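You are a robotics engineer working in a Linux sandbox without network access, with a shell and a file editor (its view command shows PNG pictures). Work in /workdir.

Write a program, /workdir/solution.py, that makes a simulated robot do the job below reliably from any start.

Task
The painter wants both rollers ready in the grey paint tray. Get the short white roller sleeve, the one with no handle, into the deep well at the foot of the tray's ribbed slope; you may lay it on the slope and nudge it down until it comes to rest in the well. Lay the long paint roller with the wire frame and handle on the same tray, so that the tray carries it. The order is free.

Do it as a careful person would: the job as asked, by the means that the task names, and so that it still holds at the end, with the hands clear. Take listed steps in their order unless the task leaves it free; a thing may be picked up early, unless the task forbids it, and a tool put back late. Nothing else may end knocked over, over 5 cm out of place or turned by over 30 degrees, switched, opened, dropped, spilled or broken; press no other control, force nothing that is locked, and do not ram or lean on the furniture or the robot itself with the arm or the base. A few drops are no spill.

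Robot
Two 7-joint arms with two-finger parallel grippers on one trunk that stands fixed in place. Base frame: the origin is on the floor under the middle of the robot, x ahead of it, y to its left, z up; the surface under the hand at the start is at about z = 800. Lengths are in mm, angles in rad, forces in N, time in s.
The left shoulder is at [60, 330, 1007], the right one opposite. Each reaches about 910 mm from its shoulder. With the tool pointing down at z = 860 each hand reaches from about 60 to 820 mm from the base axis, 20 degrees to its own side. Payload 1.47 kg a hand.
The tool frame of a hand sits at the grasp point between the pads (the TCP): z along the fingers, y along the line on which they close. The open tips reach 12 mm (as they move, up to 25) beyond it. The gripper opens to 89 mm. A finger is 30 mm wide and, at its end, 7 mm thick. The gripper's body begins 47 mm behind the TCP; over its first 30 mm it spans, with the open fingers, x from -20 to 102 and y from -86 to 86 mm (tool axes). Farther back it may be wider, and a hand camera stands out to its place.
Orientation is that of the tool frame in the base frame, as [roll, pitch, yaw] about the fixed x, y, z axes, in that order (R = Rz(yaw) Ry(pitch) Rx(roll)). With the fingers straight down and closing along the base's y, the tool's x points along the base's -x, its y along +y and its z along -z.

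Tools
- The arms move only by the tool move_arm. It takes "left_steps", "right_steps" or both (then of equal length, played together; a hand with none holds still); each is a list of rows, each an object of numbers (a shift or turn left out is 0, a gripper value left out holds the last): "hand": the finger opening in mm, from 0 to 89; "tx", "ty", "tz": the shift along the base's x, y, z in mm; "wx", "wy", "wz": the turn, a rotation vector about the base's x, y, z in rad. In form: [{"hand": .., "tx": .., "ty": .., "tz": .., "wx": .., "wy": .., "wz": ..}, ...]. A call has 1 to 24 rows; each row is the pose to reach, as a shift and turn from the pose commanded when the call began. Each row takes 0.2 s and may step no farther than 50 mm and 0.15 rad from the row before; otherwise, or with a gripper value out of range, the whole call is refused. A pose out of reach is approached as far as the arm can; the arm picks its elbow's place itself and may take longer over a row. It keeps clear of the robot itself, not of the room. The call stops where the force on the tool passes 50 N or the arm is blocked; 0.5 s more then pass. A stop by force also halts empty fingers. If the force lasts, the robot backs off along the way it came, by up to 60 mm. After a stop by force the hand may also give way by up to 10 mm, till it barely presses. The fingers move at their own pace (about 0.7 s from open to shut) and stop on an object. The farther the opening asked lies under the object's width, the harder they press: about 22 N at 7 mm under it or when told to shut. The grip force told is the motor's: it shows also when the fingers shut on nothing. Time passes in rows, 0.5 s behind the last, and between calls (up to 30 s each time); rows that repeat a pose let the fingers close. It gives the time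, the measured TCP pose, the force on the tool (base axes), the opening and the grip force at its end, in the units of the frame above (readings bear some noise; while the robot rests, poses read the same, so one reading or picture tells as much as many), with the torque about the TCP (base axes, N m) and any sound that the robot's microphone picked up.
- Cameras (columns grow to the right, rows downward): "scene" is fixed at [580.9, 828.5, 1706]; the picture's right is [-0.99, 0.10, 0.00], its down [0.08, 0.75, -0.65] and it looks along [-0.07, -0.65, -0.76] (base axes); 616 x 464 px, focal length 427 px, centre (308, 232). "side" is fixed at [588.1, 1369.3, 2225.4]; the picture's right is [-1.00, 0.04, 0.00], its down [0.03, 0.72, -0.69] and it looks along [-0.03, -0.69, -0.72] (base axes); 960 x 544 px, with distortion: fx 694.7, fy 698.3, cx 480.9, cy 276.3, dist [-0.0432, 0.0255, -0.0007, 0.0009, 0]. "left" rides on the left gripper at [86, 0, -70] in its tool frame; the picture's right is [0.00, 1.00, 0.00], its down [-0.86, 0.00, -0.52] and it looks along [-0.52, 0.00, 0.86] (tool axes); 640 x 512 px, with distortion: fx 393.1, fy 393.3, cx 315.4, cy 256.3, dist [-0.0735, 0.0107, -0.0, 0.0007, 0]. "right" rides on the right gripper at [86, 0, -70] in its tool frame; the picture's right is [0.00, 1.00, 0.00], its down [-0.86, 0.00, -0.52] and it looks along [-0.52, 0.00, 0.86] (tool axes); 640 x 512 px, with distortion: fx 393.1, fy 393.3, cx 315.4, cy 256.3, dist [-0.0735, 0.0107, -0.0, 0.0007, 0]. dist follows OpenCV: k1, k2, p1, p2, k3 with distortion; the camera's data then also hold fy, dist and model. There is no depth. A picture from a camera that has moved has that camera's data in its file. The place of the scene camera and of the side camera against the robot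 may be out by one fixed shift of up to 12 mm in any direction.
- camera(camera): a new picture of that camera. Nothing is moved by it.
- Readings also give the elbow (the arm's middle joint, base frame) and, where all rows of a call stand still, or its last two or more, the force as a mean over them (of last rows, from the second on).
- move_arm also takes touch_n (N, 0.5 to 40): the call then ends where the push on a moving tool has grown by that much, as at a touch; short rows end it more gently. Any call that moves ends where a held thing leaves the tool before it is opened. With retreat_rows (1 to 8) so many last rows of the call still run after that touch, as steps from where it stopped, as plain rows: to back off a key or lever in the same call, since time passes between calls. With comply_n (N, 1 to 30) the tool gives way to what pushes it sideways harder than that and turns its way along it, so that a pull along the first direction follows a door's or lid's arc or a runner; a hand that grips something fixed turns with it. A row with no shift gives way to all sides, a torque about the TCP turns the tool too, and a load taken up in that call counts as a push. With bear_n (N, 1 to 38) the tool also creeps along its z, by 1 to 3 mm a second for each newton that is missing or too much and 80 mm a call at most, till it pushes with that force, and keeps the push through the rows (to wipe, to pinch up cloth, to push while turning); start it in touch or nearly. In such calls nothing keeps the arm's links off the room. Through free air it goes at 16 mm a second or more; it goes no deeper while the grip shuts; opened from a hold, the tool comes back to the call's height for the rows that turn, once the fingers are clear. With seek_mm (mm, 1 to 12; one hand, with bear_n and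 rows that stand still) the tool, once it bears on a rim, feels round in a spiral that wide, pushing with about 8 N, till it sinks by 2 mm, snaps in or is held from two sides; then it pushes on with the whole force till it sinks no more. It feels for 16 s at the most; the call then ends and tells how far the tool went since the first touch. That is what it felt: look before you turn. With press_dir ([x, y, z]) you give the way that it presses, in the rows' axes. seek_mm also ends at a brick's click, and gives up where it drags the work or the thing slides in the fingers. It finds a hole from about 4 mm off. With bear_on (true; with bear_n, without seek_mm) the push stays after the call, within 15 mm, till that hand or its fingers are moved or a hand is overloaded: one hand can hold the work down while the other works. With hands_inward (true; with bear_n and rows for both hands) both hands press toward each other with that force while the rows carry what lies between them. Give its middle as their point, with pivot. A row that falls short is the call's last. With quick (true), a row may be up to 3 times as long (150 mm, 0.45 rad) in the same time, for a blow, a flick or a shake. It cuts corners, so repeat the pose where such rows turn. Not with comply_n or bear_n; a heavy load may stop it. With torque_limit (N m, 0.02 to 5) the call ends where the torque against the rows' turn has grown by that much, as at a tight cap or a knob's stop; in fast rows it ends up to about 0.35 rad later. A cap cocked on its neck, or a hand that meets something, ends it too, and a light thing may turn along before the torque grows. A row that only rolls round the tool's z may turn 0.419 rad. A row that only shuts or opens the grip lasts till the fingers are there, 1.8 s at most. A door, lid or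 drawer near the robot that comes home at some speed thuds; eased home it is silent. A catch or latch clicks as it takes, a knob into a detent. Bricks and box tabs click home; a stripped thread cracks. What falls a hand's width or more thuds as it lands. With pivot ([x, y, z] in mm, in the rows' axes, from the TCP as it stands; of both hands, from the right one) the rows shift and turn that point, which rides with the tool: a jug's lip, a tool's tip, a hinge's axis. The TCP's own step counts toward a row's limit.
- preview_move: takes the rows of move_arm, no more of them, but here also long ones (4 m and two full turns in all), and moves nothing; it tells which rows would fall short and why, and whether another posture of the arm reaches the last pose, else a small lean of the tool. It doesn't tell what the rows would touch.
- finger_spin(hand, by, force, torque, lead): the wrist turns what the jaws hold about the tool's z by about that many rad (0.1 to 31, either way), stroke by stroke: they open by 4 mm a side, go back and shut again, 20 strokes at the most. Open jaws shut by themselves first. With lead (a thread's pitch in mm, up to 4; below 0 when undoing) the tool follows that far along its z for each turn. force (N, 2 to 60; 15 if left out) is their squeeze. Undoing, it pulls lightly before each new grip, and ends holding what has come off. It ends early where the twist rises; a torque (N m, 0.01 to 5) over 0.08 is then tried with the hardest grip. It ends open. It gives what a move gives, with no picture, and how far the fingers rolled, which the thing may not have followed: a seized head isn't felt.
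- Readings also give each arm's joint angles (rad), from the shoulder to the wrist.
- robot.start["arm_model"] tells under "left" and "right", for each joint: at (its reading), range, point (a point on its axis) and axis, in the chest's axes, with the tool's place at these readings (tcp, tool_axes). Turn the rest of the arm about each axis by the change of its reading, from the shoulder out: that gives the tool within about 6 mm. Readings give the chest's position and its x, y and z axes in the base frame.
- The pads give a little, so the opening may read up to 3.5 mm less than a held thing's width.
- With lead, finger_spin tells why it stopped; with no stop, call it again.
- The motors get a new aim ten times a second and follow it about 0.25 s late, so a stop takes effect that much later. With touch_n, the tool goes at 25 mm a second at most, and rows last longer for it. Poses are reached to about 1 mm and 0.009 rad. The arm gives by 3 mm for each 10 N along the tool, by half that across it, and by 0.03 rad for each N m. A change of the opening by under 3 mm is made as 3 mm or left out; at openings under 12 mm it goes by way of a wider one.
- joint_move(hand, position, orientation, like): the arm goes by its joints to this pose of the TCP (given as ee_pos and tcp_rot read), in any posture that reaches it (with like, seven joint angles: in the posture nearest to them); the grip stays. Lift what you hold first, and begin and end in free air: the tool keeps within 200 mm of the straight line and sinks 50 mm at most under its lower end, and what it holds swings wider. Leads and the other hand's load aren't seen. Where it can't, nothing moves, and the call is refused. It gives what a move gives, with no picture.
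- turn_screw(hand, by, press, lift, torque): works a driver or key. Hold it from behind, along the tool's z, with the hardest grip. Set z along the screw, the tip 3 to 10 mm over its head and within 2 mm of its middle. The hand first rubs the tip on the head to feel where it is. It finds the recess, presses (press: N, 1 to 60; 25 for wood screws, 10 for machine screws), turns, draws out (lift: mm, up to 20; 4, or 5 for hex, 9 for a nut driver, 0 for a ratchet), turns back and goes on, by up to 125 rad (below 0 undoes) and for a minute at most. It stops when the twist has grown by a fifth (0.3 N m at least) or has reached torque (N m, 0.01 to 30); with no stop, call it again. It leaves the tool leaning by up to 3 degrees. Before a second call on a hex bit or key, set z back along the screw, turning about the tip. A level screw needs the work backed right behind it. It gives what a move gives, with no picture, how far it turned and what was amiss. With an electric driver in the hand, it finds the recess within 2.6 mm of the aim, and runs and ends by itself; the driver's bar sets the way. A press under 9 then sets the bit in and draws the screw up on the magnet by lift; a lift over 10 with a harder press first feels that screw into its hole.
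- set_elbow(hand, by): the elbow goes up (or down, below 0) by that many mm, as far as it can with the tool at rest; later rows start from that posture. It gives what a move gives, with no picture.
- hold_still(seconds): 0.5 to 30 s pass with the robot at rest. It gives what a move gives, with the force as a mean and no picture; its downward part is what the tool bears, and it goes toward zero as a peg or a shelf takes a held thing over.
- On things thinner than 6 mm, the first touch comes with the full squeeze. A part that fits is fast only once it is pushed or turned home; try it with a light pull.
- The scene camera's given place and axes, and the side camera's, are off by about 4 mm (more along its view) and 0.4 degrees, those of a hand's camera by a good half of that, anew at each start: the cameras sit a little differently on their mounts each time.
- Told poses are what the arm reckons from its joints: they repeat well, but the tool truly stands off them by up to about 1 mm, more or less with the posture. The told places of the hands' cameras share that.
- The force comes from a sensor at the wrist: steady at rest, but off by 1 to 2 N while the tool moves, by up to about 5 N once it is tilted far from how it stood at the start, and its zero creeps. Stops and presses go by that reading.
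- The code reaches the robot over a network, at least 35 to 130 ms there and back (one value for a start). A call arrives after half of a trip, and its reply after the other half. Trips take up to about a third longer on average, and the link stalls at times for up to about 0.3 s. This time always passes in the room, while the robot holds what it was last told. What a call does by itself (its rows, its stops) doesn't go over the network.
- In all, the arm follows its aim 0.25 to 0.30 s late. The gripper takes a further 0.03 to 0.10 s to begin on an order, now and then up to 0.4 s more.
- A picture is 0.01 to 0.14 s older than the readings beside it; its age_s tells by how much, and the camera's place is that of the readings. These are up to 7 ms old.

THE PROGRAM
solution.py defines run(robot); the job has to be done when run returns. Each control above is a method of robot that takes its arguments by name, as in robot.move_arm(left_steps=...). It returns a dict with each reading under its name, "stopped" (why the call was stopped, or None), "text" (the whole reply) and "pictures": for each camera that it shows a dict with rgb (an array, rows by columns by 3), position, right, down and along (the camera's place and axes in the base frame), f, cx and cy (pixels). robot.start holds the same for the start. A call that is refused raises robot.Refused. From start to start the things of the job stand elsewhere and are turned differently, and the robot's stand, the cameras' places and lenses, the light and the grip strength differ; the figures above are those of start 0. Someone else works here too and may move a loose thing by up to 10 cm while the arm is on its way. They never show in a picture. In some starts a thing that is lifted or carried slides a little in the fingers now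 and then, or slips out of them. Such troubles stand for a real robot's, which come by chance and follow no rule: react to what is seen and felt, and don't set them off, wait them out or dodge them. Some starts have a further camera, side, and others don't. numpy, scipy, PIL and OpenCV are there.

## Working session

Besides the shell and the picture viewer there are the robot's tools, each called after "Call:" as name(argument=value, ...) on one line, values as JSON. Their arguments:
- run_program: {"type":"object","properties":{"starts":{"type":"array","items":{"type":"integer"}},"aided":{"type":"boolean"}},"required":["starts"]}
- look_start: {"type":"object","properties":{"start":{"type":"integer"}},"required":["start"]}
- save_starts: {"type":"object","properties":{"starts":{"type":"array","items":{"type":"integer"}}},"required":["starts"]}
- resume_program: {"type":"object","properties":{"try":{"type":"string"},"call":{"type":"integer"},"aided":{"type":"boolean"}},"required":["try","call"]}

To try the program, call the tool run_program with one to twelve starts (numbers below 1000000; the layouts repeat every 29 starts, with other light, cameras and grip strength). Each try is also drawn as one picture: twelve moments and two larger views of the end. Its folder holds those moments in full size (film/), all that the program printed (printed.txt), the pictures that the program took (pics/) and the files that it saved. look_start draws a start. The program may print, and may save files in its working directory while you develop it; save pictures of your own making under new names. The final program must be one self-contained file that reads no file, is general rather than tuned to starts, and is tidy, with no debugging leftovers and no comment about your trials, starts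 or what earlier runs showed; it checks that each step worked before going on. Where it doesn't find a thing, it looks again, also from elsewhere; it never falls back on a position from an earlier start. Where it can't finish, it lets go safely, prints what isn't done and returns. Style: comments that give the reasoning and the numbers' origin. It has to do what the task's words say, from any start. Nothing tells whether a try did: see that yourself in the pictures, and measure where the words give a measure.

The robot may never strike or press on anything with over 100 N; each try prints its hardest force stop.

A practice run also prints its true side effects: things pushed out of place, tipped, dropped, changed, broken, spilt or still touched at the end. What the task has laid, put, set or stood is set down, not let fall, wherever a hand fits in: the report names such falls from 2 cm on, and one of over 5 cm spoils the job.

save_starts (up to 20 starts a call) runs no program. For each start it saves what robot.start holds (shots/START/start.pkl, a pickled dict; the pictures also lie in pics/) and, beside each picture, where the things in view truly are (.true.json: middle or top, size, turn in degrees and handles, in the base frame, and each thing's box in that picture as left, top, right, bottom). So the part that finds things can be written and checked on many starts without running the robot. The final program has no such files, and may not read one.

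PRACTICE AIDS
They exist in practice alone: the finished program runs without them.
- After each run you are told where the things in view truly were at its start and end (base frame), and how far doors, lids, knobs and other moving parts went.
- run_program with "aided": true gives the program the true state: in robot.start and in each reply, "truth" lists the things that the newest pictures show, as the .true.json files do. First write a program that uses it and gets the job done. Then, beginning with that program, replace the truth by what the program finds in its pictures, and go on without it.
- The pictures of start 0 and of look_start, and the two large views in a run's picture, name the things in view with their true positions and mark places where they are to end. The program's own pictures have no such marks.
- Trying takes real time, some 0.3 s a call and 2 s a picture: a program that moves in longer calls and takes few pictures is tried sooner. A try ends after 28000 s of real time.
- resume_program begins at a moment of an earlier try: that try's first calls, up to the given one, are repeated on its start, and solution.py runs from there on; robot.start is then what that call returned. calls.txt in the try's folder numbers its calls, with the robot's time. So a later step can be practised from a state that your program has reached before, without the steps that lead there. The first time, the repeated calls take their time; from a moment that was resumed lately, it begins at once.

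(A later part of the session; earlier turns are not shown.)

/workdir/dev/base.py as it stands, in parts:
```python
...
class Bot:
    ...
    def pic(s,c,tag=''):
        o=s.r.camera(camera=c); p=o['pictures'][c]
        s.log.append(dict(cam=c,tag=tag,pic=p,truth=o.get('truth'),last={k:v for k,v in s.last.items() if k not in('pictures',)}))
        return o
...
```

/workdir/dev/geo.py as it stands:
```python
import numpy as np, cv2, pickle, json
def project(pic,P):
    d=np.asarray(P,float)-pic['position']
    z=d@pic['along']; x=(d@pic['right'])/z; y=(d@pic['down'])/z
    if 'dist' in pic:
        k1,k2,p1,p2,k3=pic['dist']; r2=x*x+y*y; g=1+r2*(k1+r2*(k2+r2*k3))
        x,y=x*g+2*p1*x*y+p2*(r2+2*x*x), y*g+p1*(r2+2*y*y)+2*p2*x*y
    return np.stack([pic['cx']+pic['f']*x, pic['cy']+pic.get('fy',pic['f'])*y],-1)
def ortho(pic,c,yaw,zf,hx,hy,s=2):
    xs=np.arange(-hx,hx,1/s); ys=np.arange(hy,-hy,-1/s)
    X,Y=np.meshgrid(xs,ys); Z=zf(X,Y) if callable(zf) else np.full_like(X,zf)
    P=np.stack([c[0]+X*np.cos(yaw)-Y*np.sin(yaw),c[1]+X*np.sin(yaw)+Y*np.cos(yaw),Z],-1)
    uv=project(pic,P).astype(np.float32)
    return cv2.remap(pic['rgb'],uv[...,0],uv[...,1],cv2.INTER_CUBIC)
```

Call:
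run_program(starts=[4], aided=true)

```text
start 4: the program ran to its end; ended at 235 s after 119 calls; force stops 0; side effects: none; picture: runs/005_start4/film.png
truly, at the start (base frame, mm): roller sleeve middle [642.0, -399.0, 850.0], turned -86.0 degrees; paint tray top [342.0, 456.0, 804.0], turned -85.0 degrees; paint roller middle [703.0, 334.0, 829.0], turned -94.0 degrees; paint tray middle [351.0, 351.0, 832.0], turned -85.0 degrees; primer pot middle [540.0, 40.0, 840.0], turned -90.0 degrees; dusting brush middle [338.0, -129.0, 806.0], turned -94.0 degrees; paint brush middle [338.0, -51.0, 806.0], turned -85.0 degrees; shelf board middle [440.0, -270.0, 809.0], turned -88.0 degrees; tester pot middle [800.0, -75.0, 828.0], turned -98.0 degrees; tester pot middle [800.0, -150.0, 828.0], turned -84.0 degrees; tester pot middle [800.0, 0.0, 828.0], turned -94.0 degrees; tester pot middle [800.0, -225.0, 828.0], turned -105.0 degrees; battery pack middle [430.0, -480.0, 926.0], turned -82.0 degrees
truly, at the end (base frame, mm): roller sleeve middle [642.0, -399.0, 850.0], turned -86.0 degrees; paint tray top [342.0, 456.0, 804.0], turned -85.0 degrees; paint roller middle [769.0, 259.0, 829.0], turned -89.0 degrees; paint tray middle [351.0, 351.0, 832.0], turned -85.0 degrees; primer pot middle [540.0, 40.0, 840.0], turned -90.0 degrees; dusting brush middle [338.0, -129.0, 806.0], turned -94.0 degrees; paint brush middle [338.0, -51.0, 806.0], turned -85.0 degrees; shelf board middle [440.0, -270.0, 809.0], turned -88.0 degrees; tester pot middle [800.0, 0.0, 828.0], turned -94.0 degrees; paint can middle [580.0, 640.0, 864.0], turned -90.0 degrees; tester pot middle [800.0, -75.0, 828.0], turned -98.0 degrees; tester pot middle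 [800.0, -150.0, 828.0], turned -84.0 degrees; tester pot middle [800.0, -225.0, 828.0], turned -105.0 degrees; battery pack middle [430.0, -480.0, 926.0], turned -82.0 degrees
STOP stopped in row 4 (left hand): the held thing left the tool; the commanded pose i [693.3, 213.7, 876.6]
head 0 0 836 0 open 30.5 11.7 [0.15, -0.2, -0.37] [0.03, 0.01, 0.0] tilt 0 0 0 [703.0, 334.0, 829.0] [736.0, 306.0, 829.0] [736.0, 306.0, 829.0] [[742.0, 399.0, 815.0]]
head 0 -25 836 0 open 57.6 28.4 [0.04, -0.28, -2.24] [-0.1, 0.07, 0.0] tilt 0 0 0 [740.0, 294.0, 829.0] [741.0, 294.0, 908.0] [740.0, 294.0, 909.0] [[746.0, 387.0, 896.0]]
head 0 30 836 0 open 57.6 28.4 [-0.37, -0.51, -2.16] [-0.09, -0.13, 0.0] tilt 0 0 0 [740.0, 294.0, 829.0] [739.0, 293.0, 849.0] [724.0, 294.0, 915.0] [[730.0, 387.0, 901.0]]
head 0 -50 836 0 open 57.1 26.6 [0.02, -0.43, -2.29] [-0.09, 0.1, 0.0] tilt 0 0 4 [739.0, 294.0, 829.0] [738.0, 295.0, 908.0] [739.0, 294.0, 901.0] [[744.0, 385.0, 881.0]]
STOP stopped in row 6 (left hand): the held thing left the tool; the commanded pose i [734.9, 173.5, 919.5]
head 0 0 838 0.6 open 0.0 22.8 [-0.26, -0.48, 0.19] [0.05, 0.01, 0.11] tilt 0 0 0 [741.0, 294.0, 829.0] [752.0, 289.0, 829.0] [752.0, 289.0, 829.0] [[749.0, 381.0, 815.0]]
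STOP stopped in row 6 (left hand): the arm was blocked (hand on something outside); t [746.2, 169.4, 885.9]
wire 98 0 836 0 open 6.0 26.8 [-0.25, -0.74, -2.39] [0.18, -0.05, 0.01] tilt 0 4 4 [763.0, 255.0, 829.0] [761.0, 253.0, 895.0] [758.0, 254.0, 910.0] [[756.0, 346.0, 898.0]]
wire 98 0 830 0 open 5.5 27.4 [-0.1, -0.6, -2.41] [0.17, -0.04, 0.01] tilt 0 1 5 [763.0, 254.0, 829.0] [761.0, 253.0, 909.0] [759.0, 252.0, 910.0] [[756.0, 345.0, 899.0]]
diag 72 -25 834 0 open 5.5 27.4 [0.04, -0.77, -2.74] [0.12, 0.04, 0.01] tilt 0 5 6 [763.0, 252.0, 829.0] [763.0, 255.0, 903.0] [763.0, 254.0, 901.0] [[758.0, 345.0, 879.0]]
STOP stopped in row 6 (left hand): the held thing left the tool; the commanded pose i [760.3, 328.1, 900.7]
handle 195 0 826 0 open 0.0 19.9 [-0.03, -0.68, 0.05] [0.1, 0.01, 0.0] tilt 0 0 0 [763.0, 254.0, 829.0] [764.0, 259.0, 829.0] [764.0, 259.0, 829.0] [[760.0, 352.0, 815.0]]
```

```bash
cd /workdir; head -24 runs/005_start4/calls.txt | cut -c1-250; ls runs/005_start4/pics | grep png | head -30 | tr '\n' ' '; python3 - <<'E'
import pickle
L=pickle.load(open('/workdir/runs/005_start4/log.pkl','rb'))
for l in L[:3]+L[12:15]:
    print(l['last']['text'].replace('\n',' | ')[:420]); print([t for t in l['truth'] if t['name']=='paint roller'])
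E
```

```text
1 3.6 s move_arm
2 7.0 s move_arm
3 7.1 s camera
4 9.0 s move_arm
5 10.6 s move_arm
6 16.3 s move_arm
7 17.6 s move_arm
8 17.7 s camera
9 19.1 s move_arm
10 20.6 s move_arm
11 29.2 s hold_still
12 29.3 s camera
13 31.1 s move_arm
14 33.5 s move_arm
15 34.7 s move_arm
16 34.8 s camera
17 35.9 s move_arm
18 37.3 s move_arm
19 39.4 s move_arm
20 41.2 s move_arm
21 41.3 s camera
22 42.9 s move_arm
23 44.4 s move_arm
24 53.0 s hold_still
000_left.png 000_right.png 000_scene.png 000_side.png 004_scene.png 010_scene.png 015_scene.png 020_scene.png 026_scene.png 031_scene.png 035_scene.png 041_scene.png 046_scene.png 051_scene.png 057_scene.png 062_scene.png 067_scene.png 073_scene.png 078_scene.png 082_scene.png 088_scene.png 093_scene.png 097_scene.png 102_scene.png 107_scene.png 111_scene.png 116_scene.png 121_scene.png 125_scene.png 130_scene.png t: 7.0 | left_ee_pos: [549.9, 299.5, 1049.9] | left_tcp_rot: [-3.14, 0.002, 0.007] | left_force: [-0.3, -0.9, -0.2] | left_ft_torque: [0.14, -0.05, 0.01] | left_opening: 88.8 | left_finger_force: 0.1 | left_joint angles: [0.761, 0.052, -0.717, 1.756, 0.033, 1.349, 0.044] | left_elbow: [124.0, 316.9, 1297.9] | right_ee_pos: [510.0, -85.8, 1053.4] | right_tcp_rot: [3.141, 0.0, 3.14] | right_force: [0.1, -0.1, 0.1] | ri
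[{'name': 'paint roller', 'centre': [703.0, 334.0, 829.0], 'size': [299.0, 245.0, 58.0], 'yaw': -94.0, 'tilt': 0, 'foot_top_z': [800.0, 858.0], 'handles': [[710.0, 426.0, 815.0]]}]
t: 17.6 | left_ee_pos: [693.3, 213.7, 876.6] | left_tcp_rot: [-3.135, 0.004, -0.063] | left_force: [-0.2, -0.3, -0.3] | left_ft_torque: [0.05, -0.02, 0.0] | left_opening: 30.5 | left_finger_force: 11.9 | left_joint angles: [0.593, 0.778, -0.618, 1.311, 0.445, 1.194, -0.113] | left_elbow: [273.0, 223.1, 1186.1] | right_ee_pos: [510.0, -85.8, 1053.3] | right_tcp_rot: [3.141, 0.0, 3.14] | right_force: [-0.1, -0.3, 0.1] 
[{'name': 'paint roller', 'centre': [736.0, 306.0, 829.0], 'size': [299.0, 245.0, 58.0], 'yaw': -93.0, 'tilt': 0, 'foot_top_z': [800.0, 858.0], 'handles': [[742.0, 399.0, 815.0]]}]
t: 29.2 | left_ee_pos: [695.1, 214.9, 915.9] | left_tcp_rot: [3.141, 0.003, -0.065] | left_force: [0.1, -0.2, -0.4] | left_mean force: [0.15, -0.2, -0.37] | left_ft_torque: [0.03, 0.01, 0.0] | left_opening: 30.5 | left_finger_force: 11.7 | left_joint angles: [0.581, 0.752, -0.635, 1.239, 0.436, 1.288, -0.108] | left_elbow: [270.1, 229.3, 1191.9] | right_ee_pos: [510.0, -85.8, 1053.4] | right_tcp_rot: [3.141, 0.0, 3.1
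[{'name': 'paint roller', 'centre': [736.0, 306.0, 829.0], 'size': [299.0, 245.0, 58.0], 'yaw': -93.0, 'tilt': 0, 'foot_top_z': [800.0, 858.0], 'handles': [[742.0, 399.0, 815.0]]}]
t: 108.8 | left_ee_pos: [679.5, 178.6, 931.5] | left_tcp_rot: [3.142, -0.002, -0.063] | left_force: [-0.1, -0.1, 0.2] | left_ft_torque: [0.02, 0.0, 0.01] | left_opening: 79.7 | left_finger_force: 0.0 | left_joint angles: [0.274, 0.618, -0.049, 1.283, 0.031, 1.241, 0.161] | left_elbow: [265.1, 274.9, 1216.1] | right_ee_pos: [509.9, -85.8, 1053.4] | right_tcp_rot: [3.141, 0.0, 3.14] | right_force: [0.1, -0.2, 0.2] | ri
[{'name': 'paint roller', 'centre': [741.0, 294.0, 829.0], 'size': [299.0, 245.0, 58.0], 'yaw': -93.0, 'tilt': 0, 'foot_top_z': [800.0, 858.0], 'handles': [[746.0, 386.0, 815.0]]}]
t: 116.0 | left_ee_pos: [734.9, 173.5, 919.5] | left_tcp_rot: [-3.141, -0.6, -0.051] | left_force: [0.1, -0.9, 0.4] | left_ft_torque: [0.08, 0.04, 0.13] | left_opening: 0.0 | left_finger_force: 21.1 | left_joint angles: [0.387, 0.482, -0.169, 1.792, -0.143, 0.288, 0.335] | left_elbow: [231.1, 269.9, 1243.1] | right_ee_pos: [510.1, -85.8, 1053.3] | right_tcp_rot: [3.141, 0.0, 3.14] | right_force: [0.1, 0.1, 0.2] | rig
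[{'name': 'paint roller', 'centre': [752.0, 289.0, 829.0], 'size': [299.0, 245.0, 58.0], 'yaw': -88.0, 'tilt': 0, 'foot_top_z': [800.0, 858.0], 'handles': [[749.0, 381.0, 815.0]]}]
t: 127.7 | left_ee_pos: [734.8, 174.0, 918.2] | left_tcp_rot: [-3.14, -0.599, -0.051] | left_force: [-0.1, -0.6, 0.2] | left_mean force: [-0.26, -0.48, 0.19] | left_ft_torque: [0.05, 0.01, 0.11] | left_opening: 0.0 | left_finger_force: 22.8 | left_joint angles: [0.394, 0.483, -0.178, 1.794, -0.133, 0.284, 0.328] | left_elbow: [232.1, 269.0, 1242.1] | right_ee_pos: [510.0, -85.7, 1053.4] | right_tcp_rot: [3.141, 0.0, 
[{'name': 'paint roller', 'centre': [752.0, 289.0, 829.0], 'size': [299.0, 245.0, 58.0], 'yaw': -88.0, 'tilt': 0, 'foot_top_z': [800.0, 858.0], 'handles': [[749.0, 381.0, 815.0]]}]
```

```bash
cd /workdir; cat > dev/t3.py <<'E'
import sys; sys.path.insert(0,'dev')
from geo import *
import glob
def truth(i):
    th={}
    for f in glob.glob(f'shots/{i}/pics/*.true.json'):
        for t in json.load(open(f))['things']:
            if 'centre' in t: th[t['name']]=t
    return th
def col(pic,P):
    uv=project(pic,np.array(P)).round().astype(int); h,w,_=pic['rgb'].shape
    uv=uv[(uv[:,0]>0)&(uv[:,0]<w)&(uv[:,1]>0)&(uv[:,1]<h)]
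    if len(uv)==0: return np.full(3,np.nan)
    c=pic['rgb'][uv[:,1],uv[:,0]].astype(float); c=c[c.max(1)>35]
    return np.median(c,0) if len(c) else np.full(3,np.nan)
def f(c): return f'{c[2]:4.0f} {np.log(c[0]/c[2]):5.2f} {np.log(c[0]/c[1]):5.2f}|'
for i in range(0,40,2):
    s=pickle.load(open(f'shots/{i}/start.pkl','rb')); th=truth(i); p=s['pictures']['left']
    g=np.mgrid[-1:1:8j,-1:1:8j].reshape(2,-1).T
    t=th['paint tray']; tray=col(p,[[t['centre'][0]+100*a,t['centre'][1]+100*b,830] for a,b in g])
    wood=col(p,[[500+250*a,250+400*b,800] for a,b in np.mgrid[-1:1:30j,-1:1:30j].reshape(2,-1).T if np.hypot(500+250*a-t['centre'][0],250+400*b-t['centre'][1])>230])
    r=th['paint roller']; y=np.radians(r['yaw']); u=np.array([np.cos(y),np.sin(y),0]); v=np.array([-u[1],u[0],0]); h=np.array(r['centre'])+120.5*u
    head=col(p,[h+v*k for k in range(-80,80,5)]); ye=col(p,[h-u*k-[0,0,8] for k in range(152,170,2)]); bl=col(p,[h-u*k-[0,0,12] for k in range(185,245,4)])
    print(i,'wood',f(wood),'tray',f(tray),'head',f(head),'yel',f(ye),'blk',f(bl))
E
python3 dev/t3.py 2>/dev/null
```

```text
0 wood   53  0.73  0.32| tray   76  0.14  0.10| head  116  0.23  0.11| yel   46  1.12  0.26| blk   33  0.29  0.17|
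2 wood   49  0.74  0.27| tray   76  0.15  0.05| head  125  0.22  0.07| yel   48  1.08  0.21| blk   35  0.27  0.09|
4 wood   59  0.68  0.24| tray  100  0.10  0.04| head  142  0.20  0.06| yel   68  0.95  0.19| blk   49  0.20  0.07|
6 wood   44  0.83  0.32| tray   78  0.23  0.12| head  106  0.32  0.14| yel   53  1.10  0.27| blk   32  0.36  0.17|
8 wood   48  0.67  0.24| tray   75  0.13  0.05| head  108  0.24  0.07| yel   53  1.04  0.21| blk   36  0.25  0.07|
10 wood   54  0.81  0.32| tray   82  0.21  0.12| head  122  0.31  0.13| yel   38  1.29  0.32| blk   33  0.44  0.22|
12 wood   56  0.60  0.19| tray   87  0.02 -0.01| head  139  0.12  0.01| yel   52  1.00  0.17| blk   37  0.20  0.05|
14 wood   53  0.74  0.29| tray   88  0.14  0.07| head  116  0.26  0.09| yel   45  0.92  0.23| blk   38  0.31  0.14|
16 wood   60  0.70  0.26| tray  104  0.11  0.05| head  154  0.18  0.07| yel   63  1.02  0.19| blk   47  0.24  0.10|
18 wood   51  0.74  0.28| tray   82  0.17  0.06| head  108  0.28  0.09| yel   50  1.17  0.23| blk   33  0.37  0.16|
20 wood   49  0.72  0.27| tray   79  0.12  0.05| head  111  0.25  0.09| yel   50  1.12  0.21| blk   36  0.27  0.14|
22 wood   46  0.79  0.30| tray   80  0.16  0.05| head  106  0.27  0.09| yel   46  1.09  0.24| blk   34  0.33  0.14|
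24 wood   50  0.60  0.21| tray   92  0.06  0.05| head  137  0.15  0.07| yel   72  0.86  0.19| blk   45  0.14  0.08|
26 wood   66  0.65  0.26| tray   93  0.14  0.09| head  147  0.22  0.10| yel   77  0.95  0.24| blk   55  0.26  0.14|
28 wood   56  0.63  0.26| tray   90  0.10  0.05| head  129  0.19  0.06| yel   56  1.04  0.20| blk   43  0.23  0.10|
30 wood   49  0.73  0.24| tray   82  0.15  0.05| head  121  0.22  0.06| yel   44  1.14  0.22| blk   34  0.30  0.09|
32 wood   41  0.88  0.33| tray   68  0.30  0.13| head  111  0.37  0.14| yel   40  1.27  0.29| blk   31  0.46  0.20|
34 wood   58  0.71  0.26| tray   90  0.13  0.05| head  138  0.22  0.06| yel   59  1.08  0.20| blk   46  0.25  0.09|
36 wood   57  0.68  0.25| tray   82  0.09  0.03| head  141  0.18  0.05| yel   55  1.07  0.20| blk   41  0.22  0.10|
38 wood   61  0.70  0.27| tray   94  0.12  0.06| head  146  0.21  0.09| yel   62  1.06  0.22| blk   41  0.29  0.14|
```

```bash
cd /workdir; mkdir -p src; cat > src/p1_see.py <<'E'
"""Put the short roller sleeve into the paint tray's well and lay the long roller on the tray.

The sleeve stands beyond the left arm's reach and the well may lie beyond the right arm's, so
the right hand lifts the sleeve and hands it over; the left hand lays it on the well's floor.
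The left hand then lays the long roller's head on the ribbed slope, its handle on the rim.
Things are found by fitting their outlines to the hand cameras' pictures. Every step is checked
by sight or touch, and after a miss or a slip the thing is looked for anew.

Lengths are in mm and angles in rad, in the base frame unless a name says otherwise.
"""
from collections import namedtuple
from itertools import product

import cv2
import numpy as np
from scipy.spatial.transform import Rotation

BENCH = 800.0

# Sizes of the things, measured in pictures.
Size = namedtuple("Size", "radius length")
SLEEVE = Size(20.0, 100.0)
HEAD = Size(29.0, 230.0)
GRIP = Size(16.0, 80.0)          # the black part of the long roller's handle
GRIP_AT = 215.0                  # from the head's axis to the middle of that part
COLLAR_AT = 160.0                # ... to the yellow collar in front of it
WIRE_AT = 98.0                   # ... to the straight wire, a finger clear of its bend
HANDLE_END = 272.0
FLAT_INCLINE = -0.056            # the handle is thinner than the head: it dips on a flat top

# The tray's frame: origin in its middle, x from the well up the slope.
TRAY_HALF = np.array([170.0, 140.0])
RIM_Z, RIM_WIDTH = 865.0, 8.0
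WELL_Z = 804.0
WELL_X, WELL_HALF_Y = (-149.0, -55.0), 115.0
RIB_PITCH, RIB_SWEEP = 16.0, 0.18

UP = np.array([0.0, 0.0, 1.0])
Pose = namedtuple("Pose", "p R")
Cylinder = namedtuple("Cylinder", "centre axis")
Roller = namedtuple("Roller", "centre axis out shift")   # out: toward the handle, which is
                                                         # set off along the axis by shift


def unit(v):
    return v / (np.linalg.norm(v, axis=-1, keepdims=True) + 1e-9)


def dot(a, b):
    return np.sum(a * b, axis=-1, keepdims=True)


def turned(rotvec):
    return Rotation.from_rotvec(rotvec).as_matrix()


def level(angle):
    """Level unit vectors with these headings."""
    angle = np.asarray(angle, float)
    return np.stack([np.cos(angle), np.sin(angle), np.zeros_like(angle)], -1)


def ramp(x, low, high):
    return np.clip((x - low) / (high - low), 0.0, 1.0)


def slope_z(x):
    """Height of the ribbed slope at x in the tray's frame."""
    return 831.0 + 0.15 * x


class Tray(namedtuple("Tray", "x y yaw")):
    """Place of the tray. Its frame keeps the base frame's z."""

    def to_base(self, points):
        return np.asarray(points, float) @ turned(UP * self.yaw).T + [self.x, self.y, 0.0]

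    def to_own(self, points):
        return (np.asarray(points, float) - [self.x, self.y, 0.0]) @ turned(UP * self.yaw)


# ---------------------------------------------------------------------------------- pictures

def log_colours(picture):
    rgb = cv2.GaussianBlur(picture["rgb"].astype(np.float32), (0, 0), 0.8)
    red, green, blue = cv2.split(np.log(rgb + 2.0))
    return red - blue, red - green, blue


def wood_colour(picture):
    """The bench's colour in this camera: the reference that takes out light and colour cast."""
    warm, tint, blue = log_colours(picture)
    wood = (warm > 0.45) & (warm < 1.1) & (blue > np.log(25.0))
    if wood.mean() < 0.02:
        return 0.7, 0.27, np.log(55.0)      # a usual bench
    return [float(np.median(channel[wood])) for channel in (warm, tint, blue)]


class View:
    """One picture, with its camera model and the colour maps that the finders read."""

    def __init__(self, picture, wood, hidden=()):
        self.picture = picture
        self.position = np.asarray(picture["position"], float)
        self.axes = np.array([picture["right"], picture["down"], picture["along"]], float)
        warm, tint, blue = (c - w for c, w in zip(log_colours(picture), wood))
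        # Against the wood, white and grey are 0.5 less warm and yellow 0.4 warmer. Wood, white
        # and grey lie on one line of tint against warmth; yellow is 0.2 off it.
        tint = tint - 0.38 * warm
        self.warm, self.blue = warm, blue
        self.neutral = ramp(-warm, 0.2, 0.38) * ramp(-np.abs(tint), -0.14, -0.08)
        self.yellow = ramp(warm, 0.05, 0.22) * ramp(-tint, 0.06, 0.13)
        self.white = blue - 0.5 * warm          # wood 0, tray 0.75, fleece 1.1
        self.black = -(blue + np.maximum(warm, -0.2))
        self.clear = np.ones(blue.shape, np.float32)
        for corners in hidden:
            hull = cv2.convexHull(np.clip(self.project(corners), -3e3, 3e3).astype(np.int32))
            cv2.fillConvexPoly(self.clear, hull, 0.0)

    def project(self, points):
        local = (points - self.position) @ self.axes.T
        depth = np.maximum(local[..., 2], 5.0)
        x, y = local[..., 0] / depth, local[..., 1] / depth
        k1, k2, p1, p2, k3 = self.picture.get("dist", [0.0] * 5)
        r2 = np.minimum(x * x + y * y, 2.0)     # the lens model holds only near the picture
        gain = 1.0 + r2 * (k1 + r2 * (k2 + r2 * k3))
        u = x * gain + 2 * p1 * x * y + p2 * (r2 + 2 * x * x)
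        v = y * gain + 2 * p2 * x * y + p1 * (r2 + 2 * y * y)
        f = self.picture["f"]
        return np.stack([self.picture["cx"] + f * u,
                         self.picture["cy"] + self.picture.get("fy", f) * v], -1)

    def read(self, uv, *maps):
        """The maps' values at these pixels; 0 outside the picture."""
        flat = uv.reshape(-1, 2).astype(np.float32)
        grid = np.concatenate([flat, np.zeros((-len(flat) % 1024, 2), np.float32)])
        grid = grid.reshape(-1, 1024, 2)
        return [cv2.remap(m, grid, None, cv2.INTER_LINEAR).ravel()[:len(flat)]
                .reshape(uv.shape[:-1]) for m in maps]

    def at(self, points, *maps):
        return self.read(self.project(points), *maps)


# ------------------------------------------------------------------------------ edge fitting

def find_edges(view, points, tangents, reach, maps, signed):
    """Look across a model's outline, `reach` mm either way, for the picture's nearest strong edge.

    Returns the outline's pixels and normals, each edge's offset in pixels, whether it is
    distinct, and whether the place could be seen. Signed edges must fall along the normal.
    """
    uv = view.project(points)
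    along = unit(view.project(points + tangents) - uv)
    normals = np.stack([-along[:, 1], along[:, 0]], -1)
    per_mm = view.picture["f"] / np.linalg.norm(points - view.position, axis=1)
    steps = np.linspace(-1.25, 1.25, 31)
    offsets = np.maximum(reach * per_mm, 4.0)[:, None] * steps
    clear, *profiles = view.read(uv[:, None] + offsets[..., None] * normals[:, None],
                                 view.clear, *maps)
    falls = [p[:, :-6] - p[:, 6:] for p in profiles]
    fall = falls[0] if signed else np.sqrt(sum(f * f for f in falls))
    sharp = [p[:, 2:-4] - p[:, 4:-2] for p in profiles]
    peak = sharp[0] if signed else np.sqrt(sum(f * f for f in sharp))
    best = np.argmax(peak * (1.0 - 0.5 * steps[3:-3] ** 2), axis=1)
    rows = np.arange(len(points))
    seen = clear.min(axis=1) > 0.99
    distinct = seen & (fall[rows, best] > 0.06) & (best > 0) & (best < fall.shape[1] - 1)
    return uv, normals, offsets[rows, best + 3], distinct, seen


def fit_outline(views, outline, spread, reaches, channels, signed):
    """Move a model until its outline lies on the pictures' edges (robust Gauss-Newton).

    outline(change, view) gives 3-D points and tangents for a change of the model's parameters;
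    `spread` tells how far each is expected to change. Returns the change and, for each view,
    which points were seen and which lie on an edge.
    """
    spread = np.asarray(spread, float)
    change = np.zeros(len(spread))
    for reach in reaches:
        rows, gaps = [np.diag(1.0 / spread)], [-change / spread]
        for view in views:
            points, tangents = outline(change, view)
            uv, normals, offset, distinct, _ = find_edges(
                view, points, tangents, reach, channels(view), signed)
            slopes = [dot(view.project(outline(change + d, view)[0]) - uv, normals)[:, 0] / d.sum()
                      for d in np.diag(spread * 1e-3)]
            noise = edge_noise(view, points)[distinct]
            rows.append(np.array(slopes).T[distinct] / noise[:, None])
            gaps.append(offset[distinct] / noise)
        rows, gaps = np.vstack(rows), np.concatenate(gaps)
        weight = np.ones(len(gaps))
        for _ in range(6):
            step = np.linalg.lstsq(rows * weight[:, None], gaps * weight, rcond=None)[0]
            weight = 1.0 / np.sqrt(1.0 + (rows @ step - gaps) ** 2)
            weight[:len(spread)] = 1.0
        change = change + step
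    support = []
    for view in views:
        points, tangents = outline(change, view)
        _, _, offset, distinct, seen = find_edges(view, points, tangents, 5.0, channels(view), signed)
        support.append((seen, distinct & (np.abs(offset) < 1.5 * edge_noise(view, points))))
    return change, support


def edge_noise(view, points):
    """In pixels: one pixel of blur, and 1 mm for the camera's mount and rounded edges."""
    return 1.0 + view.picture["f"] / np.linalg.norm(points - view.position, axis=1)


# --------------------------------------------------------------------------------- cylinders

def silhouette(view, centre, axis, radius, length, count):
    """Points and tangents round the outline of cylinders (arrays ... x 3) as the view sees them.

    There are `count` points on each of: one side, one end, the other side, the other end.
    """
    centre, axis = centre[..., None, :], axis[..., None, :]
    sight = centre - view.position
    ahead = dot(sight, axis)
    away = sight - ahead * axis
    grazing = np.arcsin(np.minimum(radius / (np.linalg.norm(away, axis=-1, keepdims=True) + 1e-9), 0.95))
    away = unit(away)
    side = np.cross(axis, away)
    share = ((np.arange(count) + 0.5) / count * 2.0 - 1.0)[:, None]
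    points, tangents = [], []
    for sign in (1.0, -1.0):
        points.append(centre + sign * share * 0.46 * length * axis
                      + radius * (sign * np.cos(grazing) * side - np.sin(grazing) * away))
        tangents.append(np.broadcast_to(sign * axis, points[-1].shape))
        # Of an end that faces the camera the far arc is outline, else the near one.
        far = np.where(sign * ahead + length / 2 < 0, 1.0, -1.0)
        angle = share * 0.85 * (np.pi / 2 + far * grazing)
        points.append(centre + sign * length / 2 * axis
                      + radius * (far * np.cos(angle) * away - sign * np.sin(angle) * side))
        tangents.append(-far * np.sin(angle) * away - sign * np.cos(angle) * side)
    return np.concatenate(points, -2), np.concatenate(tangents, -2)


def contrast(view, centres, axes, size, margin, channel):
    """For each cylinder and outline part, 0 to 1: neutral inside, and `channel` higher than outside."""
    inner = silhouette(view, centres, axes, size.radius - margin, size.length - 2 * margin, 4)[0]
    outer = silhouette(view, centres, axes, size.radius + margin, size.length + 2 * margin, 4)[0]
    inside, neutral, clear = view.at(inner, channel, view.neutral, view.clear)
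    outside, clear_outside = view.at(outer, channel, view.clear)
    seen = clear * clear_outside
    score = np.clip((inside - outside) / 0.3, -0.5, 1.0) * neutral - 0.5 * (1.0 - neutral)
    # What can't be seen counts a little, so that a thing partly in view still ranks.
    return (score * seen + 0.2 * (1.0 - seen)).reshape(len(centres), 4, 4).mean(-1)


def fit_cylinder(views, guess, size, shift=12.0, tilt=0.1):
    """Refine a white cylinder. Returns it and, for each view, the shares seen and confirmed."""
    across = unit(np.cross(guess.axis, UP if abs(guess.axis[2]) < 0.7 else level(0.0)))
    tilts = np.array([across, np.cross(guess.axis, across)])

    def changed(change):
        return Cylinder(guess.centre + change[:3], unit(guess.axis + change[3:] @ tilts))

    change, support = fit_outline(
        views, lambda c, view: silhouette(view, *changed(c), *size, 14),
        [shift] * 3 + [tilt] * 2, (12.0, 8.0, 5.0, 4.0), lambda view: [view.white], True)
    return changed(change), [(seen.mean(), on.sum() / max(seen.sum(), 1)) for seen, on in support]


def fleece_inside(view, cylinder, size):
    """Share of the cylinder's visible flank that is white rather than coloured or dark."""
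    toward = view.position - cylinder.centre
    toward = unit(toward - dot(toward, cylinder.axis) * cylinder.axis)
    side = np.cross(cylinder.axis, toward)
    points = np.array([cylinder.centre + t * size.length * cylinder.axis
                       + size.radius * (np.cos(a) * toward + np.sin(a) * side)
                       for t in np.linspace(-0.42, 0.42, 9) for a in (-0.6, 0.0, 0.6)])
    neutral, blue, clear = view.at(points, view.neutral, view.blue, view.clear)
    return float((neutral * (blue > -0.1) * clear).sum() / max(clear.sum(), 1.0))


def best_cylinders(views, centres, axes, size, margin=6.0, keep=6, tilt=0.1):
    """The best fitting of these cylinders, refined; a list of (quality, cylinder), best first."""
    if not len(centres):
        return []
    score = sum(np.concatenate([contrast(view, centres[i:i + 8000], axes[i:i + 8000], size, margin,
                                         view.white).mean(-1) for i in range(0, len(centres), 8000)])
                for view in views) / len(views)
    found = []
    while len(found) < keep and score.max() > 0.25:
        i = score.argmax()
        alike = (np.linalg.norm(centres - centres[i], axis=1) < 25.0) & (np.abs(axes @ axes[i]) > 0.9)
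        score[alike] = 0.0
        cylinder, shares = fit_cylinder(views, Cylinder(centres[i], axes[i]), size, tilt=tilt)
        quality = np.mean([on * min(1.0, seen / 0.7) * fleece_inside(view, cylinder, size)
                           for view, (seen, on) in zip(views, shares)])
        found.append((quality, cylinder))
    return sorted(found, key=lambda item: -item[0])


def search_bench(view, size, heights, stands, near=None):
    """Cylinders lying at one of the heights, or standing, on the bench or within 140 mm of `near`."""
    low, high = ([150.0, -850.0], [1020.0, 850.0]) if near is None else (near[:2] - 140, near[:2] + 140)
    xy = np.stack(np.meshgrid(*map(np.arange, low, high, (7.0, 7.0))), -1).reshape(-1, 2)
    headings = level(np.linspace(0.0, np.pi, int(size.length / 6.5), endpoint=False))
    poses = [(z, headings) for z in heights]
    if stands:
        poses.append((BENCH + size.length / 2, UP[None]))
    centres, axes = [], []
    for z, directions in poses:
        places = np.column_stack([xy, np.full(len(xy), z)])
        neutral, blue = view.at(places, view.neutral, view.blue)
        places = places[(neutral > 0.5) & (blue > 0.1)]
        centres.append(np.repeat(places, len(directions), 0))
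        axes.append(np.tile(directions, (len(places), 1)))
    centres, axes = np.concatenate(centres), np.concatenate(axes)
    if len(centres):
        # A quick test spares most of the work: the middle must be whiter than both flanks.
        side = unit(np.cross(axes, centres - view.position)) * (size.radius + 8.0)
        middle, left, right = view.at(np.stack([centres, centres + side, centres - side]), view.white)[0]
        likely = (middle > np.minimum(left, right) + 0.15) & (middle > np.maximum(left, right) - 0.05)
        centres, axes = centres[likely], axes[likely]
    return best_cylinders([view], centres, axes, size)


def find_handle(views, head, inclines):
    """Complete a roller's head by its handle, black with a yellow collar. Returns (score, roller)."""
    across = unit(np.cross(head.axis, UP))
    above = np.cross(across, head.axis)
    side, incline, shift = np.array(list(product((1, -1), inclines, np.arange(-14.0, 15.0, 2.0)))).T
    outs = (side * np.cos(incline))[:, None] * across + np.sin(incline)[:, None] * above
    roots = head.centre + shift[:, None] * head.axis
    score = 0.0
    for view in views:
        grip = sum(contrast(view, roots + GRIP_AT * outs, outs, GRIP, margin, view.black)[:, ::2].mean(-1)
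                   for margin in (2.5, 5.0)) / 2
        collar = (roots + COLLAR_AT * outs)[:, None] + np.linspace(-9, 9, 5)[:, None] * head.axis
        score = score + (grip + view.at(collar, view.yellow)[0].mean(-1)) / (2 * len(views))
    # The score's top is flat: take its middle, not its first point.
    top = (score > score.max() - 0.04) & (side == side[score.argmax()])
    return score.max(), Roller(*head, unit(outs[top].mean(0)), shift[top].mean())


# -------------------------------------------------------------------------------------- tray

def rim_outline(tray):
    """Points and tangents on the rim's outer and inner edge, short of its rounded corners."""
    points, tangents = [], []
    for inset, z in ((0.0, RIM_Z - 3.0), (RIM_WIDTH, RIM_Z - 1.0)):
        for k, sign in product((0, 1), (1.0, -1.0)):
            side = np.full((24, 3), z)
            side[:, k] = sign * (TRAY_HALF[k] - inset)
            side[:, 1 - k] = np.linspace(-1, 1, 24) * (TRAY_HALF[1 - k] - 25.0)
            points.append(side)
            tangents.append(np.tile(np.eye(3)[1 - k], (24, 1)))
    return tray.to_base(np.vstack(points)), np.vstack(tangents) @ turned(UP * tray.yaw).T


def fit_tray(views, guess, reaches=(4.0, 4.0, 3.0)):
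    """Refine the tray's place. Returns (quality, tray); it takes an end and a side to fix it."""
    change, support = fit_outline(
        views, lambda c, view: rim_outline(Tray(*(np.array(guess) + c))), [10.0, 10.0, 0.05],
        reaches, lambda view: [view.blue, 1.5 * view.warm], False)
    on = np.max([on for _, on in support], axis=0).reshape(2, 2, 2, -1).mean(-1)
    return float(on.mean(axis=(0, 2)).min()), Tray(*(np.array(guess) + change))


def rib_strength(view, tray):
    """How clearly the slope shows ribs at their pitch: tells the tray's two ends apart."""
    x, y = np.meshgrid(np.arange(36.0, 36.0 + 6 * RIB_PITCH), np.arange(-90.0, 91.0, 3.0))
    swept = x - RIB_SWEEP * np.abs(y)
    blue, clear = view.at(tray.to_base(np.stack([swept, y, slope_z(swept)], -1)), view.blue, view.clear)
    detail = np.clip(np.diff(blue, axis=1), -0.05, 0.05) * (clear[:, 1:] * clear[:, :-1] > 0.99)
    return sum(abs((detail * np.exp(2j * np.pi * k * x[:, 1:] / RIB_PITCH)).mean()) for k in (1, 2, 3))


def search_tray(view, known=None):
    """Find the tray as a grey rectangle on wood. Returns (quality, tray).

    Its ends are told apart by the ribs or, as a roller may hide these, by its `known` heading.
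    """
    cell = 5.0
    x, y = np.meshgrid(np.arange(0.0, 1100.0, cell), np.arange(-400.0, 1000.0, cell))
    neutral, blue, clear = view.at(np.stack([x, y, np.full_like(x, RIM_Z - 10.0)], -1),
                                   view.neutral, view.blue, view.clear)
    grey = ((2.0 * neutral * ramp(blue, -0.5, -0.2) - 1.0) * clear).astype(np.float32)
    u, v = np.meshgrid(*[np.arange(-50, 51) * cell] * 2)
    peaks = []
    for yaw in np.radians(np.arange(0.0, 180.0, 3.0)):
        beyond = np.maximum(np.abs(u * np.cos(yaw) + v * np.sin(yaw)) - TRAY_HALF[0],
                            np.abs(v * np.cos(yaw) - u * np.sin(yaw)) - TRAY_HALF[1])
        inside, ring = beyond < 0, (beyond >= 0) & (beyond < 25)
        kernel = (inside / inside.sum() + (inside & (beyond > -25)) / ring.sum() - ring / ring.sum())
        match = cv2.filter2D(grey, -1, kernel.astype(np.float32), borderType=cv2.BORDER_CONSTANT)
        match[(x < 250) | (x > 850)] = -3.0     # beyond lie the floor and the wall, grey too
        peaks.append((match.max(), Tray(x.flat[match.argmax()], y.flat[match.argmax()], yaw)))
    rough = max(peaks)[1]
    # The rim's two edges are easily mistaken for each other, so start from several places.
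    starts = [Tray(*rough.to_base([dx, dy, 0.0])[:2], rough.yaw) for dx, dy in product((-8, 0, 8), repeat=2)]
    quality, tray = max(fit_tray([view], start, (7.0, 5.0, 4.0, 3.0)) for start in starts)
    other = tray._replace(yaw=tray.yaw - np.pi)
    if known is not None:
        return quality, max(tray, other, key=lambda t: np.cos(t.yaw - known.yaw))
    (weak, _), (strong, tray) = sorted((rib_strength(view, t), t) for t in (tray, other))
    return (quality if strong > 2.0 * weak else 0.0), tray
E
cat > dev/t4.py <<'E'
import sys,time,pickle,glob,json; sys.path.insert(0,'src')
from p1_see import *
def truth(i):
    th={}
    for f in glob.glob(f'shots/{i}/pics/*.true.json'):
        for t in json.load(open(f))['things']:
            if 'centre' in t: th[t['name']]=t
    return th
def fingers(p,R,w):
    tip=12+13*np.sqrt(1-(w/89)**2)
    out=[]
    for s in (1,-1):
        pts=[(x,s*(w/2+y),z) for x in(-17,17) for y,z in((-1.5,tip+2),(10,tip+2),(-1.5,-30),(22,-25))]
        out.append(np.array(pts)@R.T+p)
        pts=[(x,s*(w/2+y),z) for x in(-18,18) for y,z in((0,-22),(24,-22),(-15,-55),(45,-55))]
        out.append(np.array(pts)@R.T+p)
    return out
def mk(s,cam):
    p=s['pictures'][cam]
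    hid=fingers(np.array(s[cam+'_ee_pos']),Rotation.from_euler('xyz',s[cam+'_tcp_rot']).as_matrix(),s[cam+'_opening']) if cam in('left','right') else ()
    return View(p,wood_colour(p),hid)
if __name__=='__main__':
  for i in range(0,40):
    s=pickle.load(open(f'shots/{i}/start.pkl','rb')); th=truth(i); t=th['paint tray']; line=f'{i:2d} '
    for cam in ('left','scene'):
        v=mk(s,cam); t0=time.time(); q,tr=search_tray(v)
        line+=f"{cam} q{q:.2f} {tr.x-t['centre'][0]:6.1f} {tr.y-t['centre'][1]:6.1f} {(np.degrees(tr.yaw)-t['yaw']+180)%360-180:6.1f} rib {rib_strength(v,tr)*1e3:.1f}/{rib_strength(v,tr._replace(yaw=tr.yaw+np.pi))*1e3:.1f} {time.time()-t0:.1f}s| "
    f=search_bench(v,SLEEVE,[820],True); c=np.array(th['roller sleeve']['centre'])
    line+=' S '+' '.join(f'{q:.2f}:{np.linalg.norm(k.centre-c):.0f}' for q,k in f[:3])
    f=search_bench(v,HEAD,[829],False); r=th['paint roller']; y=np.radians(r['yaw']); c=np.array(r['centre'])+level(y)*120.5+level(y+np.pi/2)*6
    line+=' H '+' '.join(f'{q:.2f}:{np.linalg.norm(k.centre-c):.0f}' for q,k in f[:2])
    print(line)
E
time python3 dev/t4.py
```

```text
 0 left q0.61   -5.0    1.6   -0.0 rib 21.3/1.2 0.7s| scene q0.75    0.6  -10.7   -0.3 rib 7.8/1.1 0.6s|  S 0.46:60 0.35:15 0.34:493 H 0.62:13 0.39:800
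 1 left q0.68   -1.2   -2.6    0.1 rib 18.5/0.9 0.6s| scene q0.81   -1.5   10.9    0.1 rib 7.8/0.5 0.6s|  S 0.37:42 0.33:1107 0.26:489 H 0.71:498 0.61:462
 2 left q0.32    3.2    5.8    0.6 rib 12.0/0.4 0.6s| scene q0.70    7.5   -1.2   -0.3 rib 3.7/0.6 0.5s|  S 0.41:329 0.33:470 0.32:330 H 0.71:441 0.50:435
 3 left q0.47    7.2   -0.4    0.1 rib 13.7/1.0 0.5s| scene q0.71    5.9   -8.1    1.3 rib 4.7/0.2 0.6s|  S 0.35:389 0.34:464 0.34:467 H 0.46:414 0.45:381
 4 left q0.50    4.1   -0.3   -0.0 rib 14.8/0.9 0.5s| scene q0.74    4.5  -11.7   -0.2 rib 3.5/0.4 0.6s|  S 0.42:52 0.31:367 0.30:425 H 0.35:12 0.30:1024
 5 left q0.39    6.5   -0.4    0.5 rib 11.1/0.8 0.5s| scene q0.77   -4.7   -5.0    0.1 rib 7.9/1.1 0.5s|  S 0.43:462 0.36:59 0.30:275 H 0.57:551 0.41:563
 6 left q0.32    6.9    3.1    0.6 rib 9.8/1.2 0.6s| scene q0.77   13.1   -6.1    0.2 rib 4.6/0.7 0.5s|  S 0.43:620 0.33:332 0.29:245 H 0.37:300 0.30:415
 7 left q0.33    2.4   -7.1    0.1 rib 14.3/1.0 0.6s| scene q0.64    0.8    2.4    0.1 rib 5.0/0.9 0.6s|  S 0.30:590 0.26:59 0.23:232 H 0.40:10 0.39:436
 8 left q0.43    4.8   -5.7    0.5 rib 9.0/1.2 0.7s| scene q0.72   16.5    6.8    1.2 rib 4.2/1.0 0.6s|  S 0.40:42 0.38:317 0.28:825 H 0.50:479 0.35:29
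 9 left q0.62    1.7    2.6    0.3 rib 22.2/1.2 0.6s| scene q0.89   -2.4    4.1   -1.3 rib 6.8/0.4 0.5s|  S 0.38:715 0.30:384 0.29:290 H 0.43:224 0.37:552
10 left q0.39    4.4   -7.1    0.5 rib 14.3/1.2 0.6s| scene q0.76    3.4    5.9    2.9 rib 2.0/0.4 0.5s|  S 0.36:49 0.35:298 0.32:8 H 0.48:362 0.45:23
11 left q0.50    4.1   -3.4    0.3 rib 16.2/0.8 0.7s| scene q0.71    0.7    2.7    0.1 rib 8.3/1.3 0.7s|  S 0.45:494 0.31:406 0.31:647 H 0.51:33 0.36:266
12 left q0.66    0.4  -11.2   -0.3 rib 18.2/1.3 0.6s| scene q0.92    1.8  -14.6   -0.3 rib 13.9/0.8 0.7s|  S 0.43:416 0.40:244 0.37:51 H 0.71:226 0.57:19
13 left q0.29    4.5    9.5    0.2 rib 13.6/1.1 0.6s| scene q0.58   -9.5   -8.6   -0.5 rib 4.6/0.5 0.6s|  S 0.32:493 0.31:400 0.27:603 H 0.46:355 0.43:353
14 left q0.27    2.6   -2.3    0.0 rib 10.7/0.9 0.6s| scene q0.59    5.5    6.7    2.3 rib 2.3/0.6 0.6s|  S 0.55:1352 0.53:1019 0.29:823 H 0.34:596 0.29:539
15 left q0.78   -1.6   -2.4   -0.1 rib 19.0/1.1 0.6s| scene q0.67    1.0   -2.1    0.1 rib 5.7/0.5 0.6s|  S 0.27:53 0.22:75 0.15:491 H 0.43:34 0.43:427
16 left q0.31   15.5   -2.7   -0.5 rib 11.8/0.3 0.7s| scene q0.72   -3.9   -2.6   -0.3 rib 10.7/0.9 0.7s|  S 0.50:52 0.31:532 0.29:302 H 0.46:434 0.33:625
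17 left q0.22    8.5    2.3    0.0 rib 7.3/0.5 0.7s| scene q0.59   -0.5  -13.0    0.5 rib 3.7/0.5 0.7s|  S 0.86:929 0.37:21 0.23:81 H 0.59:486 0.34:435
18 left q0.56   30.6  -23.6   90.2 rib 1.4/0.2 0.7s| scene q0.79    0.7  -11.2    0.5 rib 7.3/0.5 0.7s|  S 0.36:689 0.36:644 0.32:73 H 0.52:15 0.40:330
19 left q0.47   13.5    2.9    1.2 rib 11.8/0.5 0.8s| scene q0.78    9.0    5.1    0.0 rib 14.3/0.6 0.8s|  S 0.30:565 0.28:266 0.25:46 H 0.59:217 0.31:868
20 left q0.62   -3.3   -9.4    0.3 rib 18.4/0.5 0.8s| scene q0.67   -0.7   -3.4   -1.9 rib 5.7/0.5 0.8s|  S 0.46:504 0.22:371 0.18:868 H 0.54:315 0.35:493
21 left q0.34   -0.9    1.0   -0.3 rib 14.2/1.4 0.8s| scene q0.00   72.7 -278.7  117.3 rib 0.2/0.2 0.7s|  S 0.32:275 0.23:172 0.21:723 H 0.46:486 0.41:499
22 left q0.35    6.5   -5.6   -0.4 rib 7.1/0.9 0.6s| scene q0.69   -6.2  -10.7   -0.1 rib 15.7/1.5 0.5s|  S 0.36:51 0.35:25 0.32:302 H 0.62:367 0.52:344
23 left q0.47    5.3    0.7    0.0 rib 12.8/1.3 0.5s| scene q0.74    5.1  -13.1    0.2 rib 8.5/1.3 0.5s|  S 0.27:526 0.26:276 0.21:497 H 0.54:554 0.46:405
24 left q0.59    6.8   -0.9   -0.1 rib 9.7/0.9 0.7s| scene q0.75   -5.6   -8.1   -0.3 rib 10.4/0.3 0.7s|  S 0.25:76 0.25:518 0.21:585 H 0.48:410 0.46:439
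25 left q0.29    7.4   -4.7   -0.3 rib 4.6/1.7 0.5s| scene q0.66    4.0    6.9   -0.6 rib 4.9/0.4 0.7s|  S 0.46:665 0.46:1057 0.33:697 H 0.51:12 0.33:292
26 left q0.68    6.1   11.9   -0.1 rib 5.5/0.8 0.7s| scene q0.74    5.2    3.1   -0.1 rib 7.5/0.4 0.7s|  S 0.31:468 0.27:605 0.21:609 H 0.52:432 0.50:396
27 left q0.78    1.7    2.6   -0.1 rib 7.3/0.2 0.7s| scene q0.61  -11.4   -0.1    0.0 rib 13.9/0.6 0.7s|  S 0.32:354 0.29:61 0.27:412 H 0.48:350 0.45:20
28 left q0.71   -3.3    2.1    0.0 rib 8.8/0.6 0.6s| scene q0.70   -0.7  -11.4    1.4 rib 5.8/0.4 0.5s|  S 0.35:649 0.34:324 0.33:59 H 0.39:18 0.25:611
29 left q0.35    3.2   -8.7   -0.4 rib 15.9/1.4 0.5s| scene q0.50   -6.7   -4.1   -0.1 rib 6.6/0.8 0.5s|  S 0.27:144 0.23:812 0.20:196 H 0.59:16 0.54:555
30 left q0.22    3.0   -7.8    0.4 rib 18.8/0.8 0.6s| scene q0.76   -9.2   -3.2   -0.0 rib 7.8/0.3 0.6s|  S 0.33:489 0.27:431 0.19:66 H 0.61:481 0.39:1032
31 left q0.33    6.9    6.5    0.4 rib 19.6/0.6 0.5s| scene q0.66  -15.1   -1.9    0.1 rib 7.5/0.6 0.6s|  S 0.42:346 0.27:486 0.25:652 H 0.66:473 0.48:47
32 left q0.35    8.0   -5.6    0.5 rib 3.7/0.7 0.6s| scene q0.70    7.6   -8.9   -0.6 rib 2.9/0.4 0.5s|  S 0.46:485 0.34:488 0.32:658 H 0.41:302 0.28:421
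33 left q0.38    0.1   -8.9   -0.3 rib 16.2/1.2 0.5s| scene q0.77    3.4    3.2    0.5 rib 2.5/0.7 0.5s|  S 0.41:5 0.36:656 0.25:446 H 0.53:10 0.33:350
34 left q0.43    2.7   -2.7   -0.1 rib 20.9/0.5 0.5s| scene q0.00   26.5   10.1   91.1 rib 0.6/0.3 0.6s|  S 0.47:326 0.36:688 0.35:10 H 0.41:15 0.39:578
35 left q0.38   10.9    1.3    0.5 rib 11.8/0.9 0.6s| scene q0.76    5.9    0.1    0.7 rib 11.2/0.6 0.6s|  S 0.25:594 0.18:76 0.13:654 H 0.57:325 0.46:599
36 left q0.32   -2.1   -6.6    0.5 rib 10.1/0.6 0.5s| scene q0.75    3.3  -13.9   -0.5 rib 4.0/0.7 0.5s|  S 0.32:60 0.31:89 0.21:656 H 0.48:347 0.45:13
37 left q0.29   -1.2   -1.5    0.2 rib 13.3/1.4 0.6s| scene q0.61  -11.8    3.3    0.0 rib 7.3/0.4 0.5s|  S 0.30:50 0.30:647 0.29:71 H 0.46:51 0.38:654
38 left q0.28    9.4   -9.3   -0.1 rib 8.3/0.4 0.5s| scene q0.77    4.5   -3.1    0.2 rib 6.2/0.6 0.6s|  S 0.20:449 0.19:207 0.18:552 H 0.52:216 0.50:254
39 left q0.20  -22.5   28.6   90.5 rib 0.3/0.0 0.5s| scene q0.47   -0.3   -0.8    0.7 rib 5.1/0.6 0.5s|  S 0.33:440 0.32:10 0.31:408 H 0.47:14 0.33:479
real	2m17.992s
user	2m24.220s
sys	0m6.912s
```

```bash
cd /workdir; sed -i 's/normals = np.stack(\[-along\[:, 1\], along\[:, 0\]\], -1)/normals = np.stack([along[:, 1], -along[:, 0]], -1)/' src/p1_see.py
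cat > dev/t5.py <<'E'
import sys; sys.path.insert(0,'dev')
from t4 import *
def draw(v,pts,col,im):
    for u in v.project(pts): cv2.circle(im,(int(round(u[0]*2+.5)),int(round(u[1]*2+.5))),1,col,-1)
def base(v):
    im=np.clip(v.picture['rgb'][:,:,::-1]*1.4,0,255).astype(np.uint8); im[v.clear<0.5,0]=120
    return cv2.resize(im,None,fx=2,fy=2,interpolation=cv2.INTER_CUBIC)
if __name__=='__main__':
  ims=[]
  for i in (12,26):
    s=pickle.load(open(f'shots/{i}/start.pkl','rb')); th=truth(i); t=th['paint tray']
    v=mk(s,'left'); q,tr=search_tray(v); im=base(v)
    draw(v,rim_outline(tr)[0],(0,0,255),im); T=Tray(*t['centre'][:2],np.radians(t['yaw'])); draw(v,rim_outline(T)[0],(0,255,0),im)
    print(fit_tray([v],T),T)
    ims.append(im[:800])
  cv2.imwrite('dev/a.png',np.vstack(ims))
E
python3 dev/t5.py
```

```text
(0.59375, Tray(x=np.float64(430.7456891561335), y=np.float64(280.32250297050865), yaw=np.float64(1.7910079908569123))) Tray(x=432.0, y=285.0, yaw=np.float64(1.7976891295541595))
(0.6354166666666667, Tray(x=np.float64(429.48725920660667), y=np.float64(368.42709445281406), yaw=np.float64(-1.5152185841988284))) Tray(x=430.0, y=367.0, yaw=np.float64(-1.5184364492350666))
```

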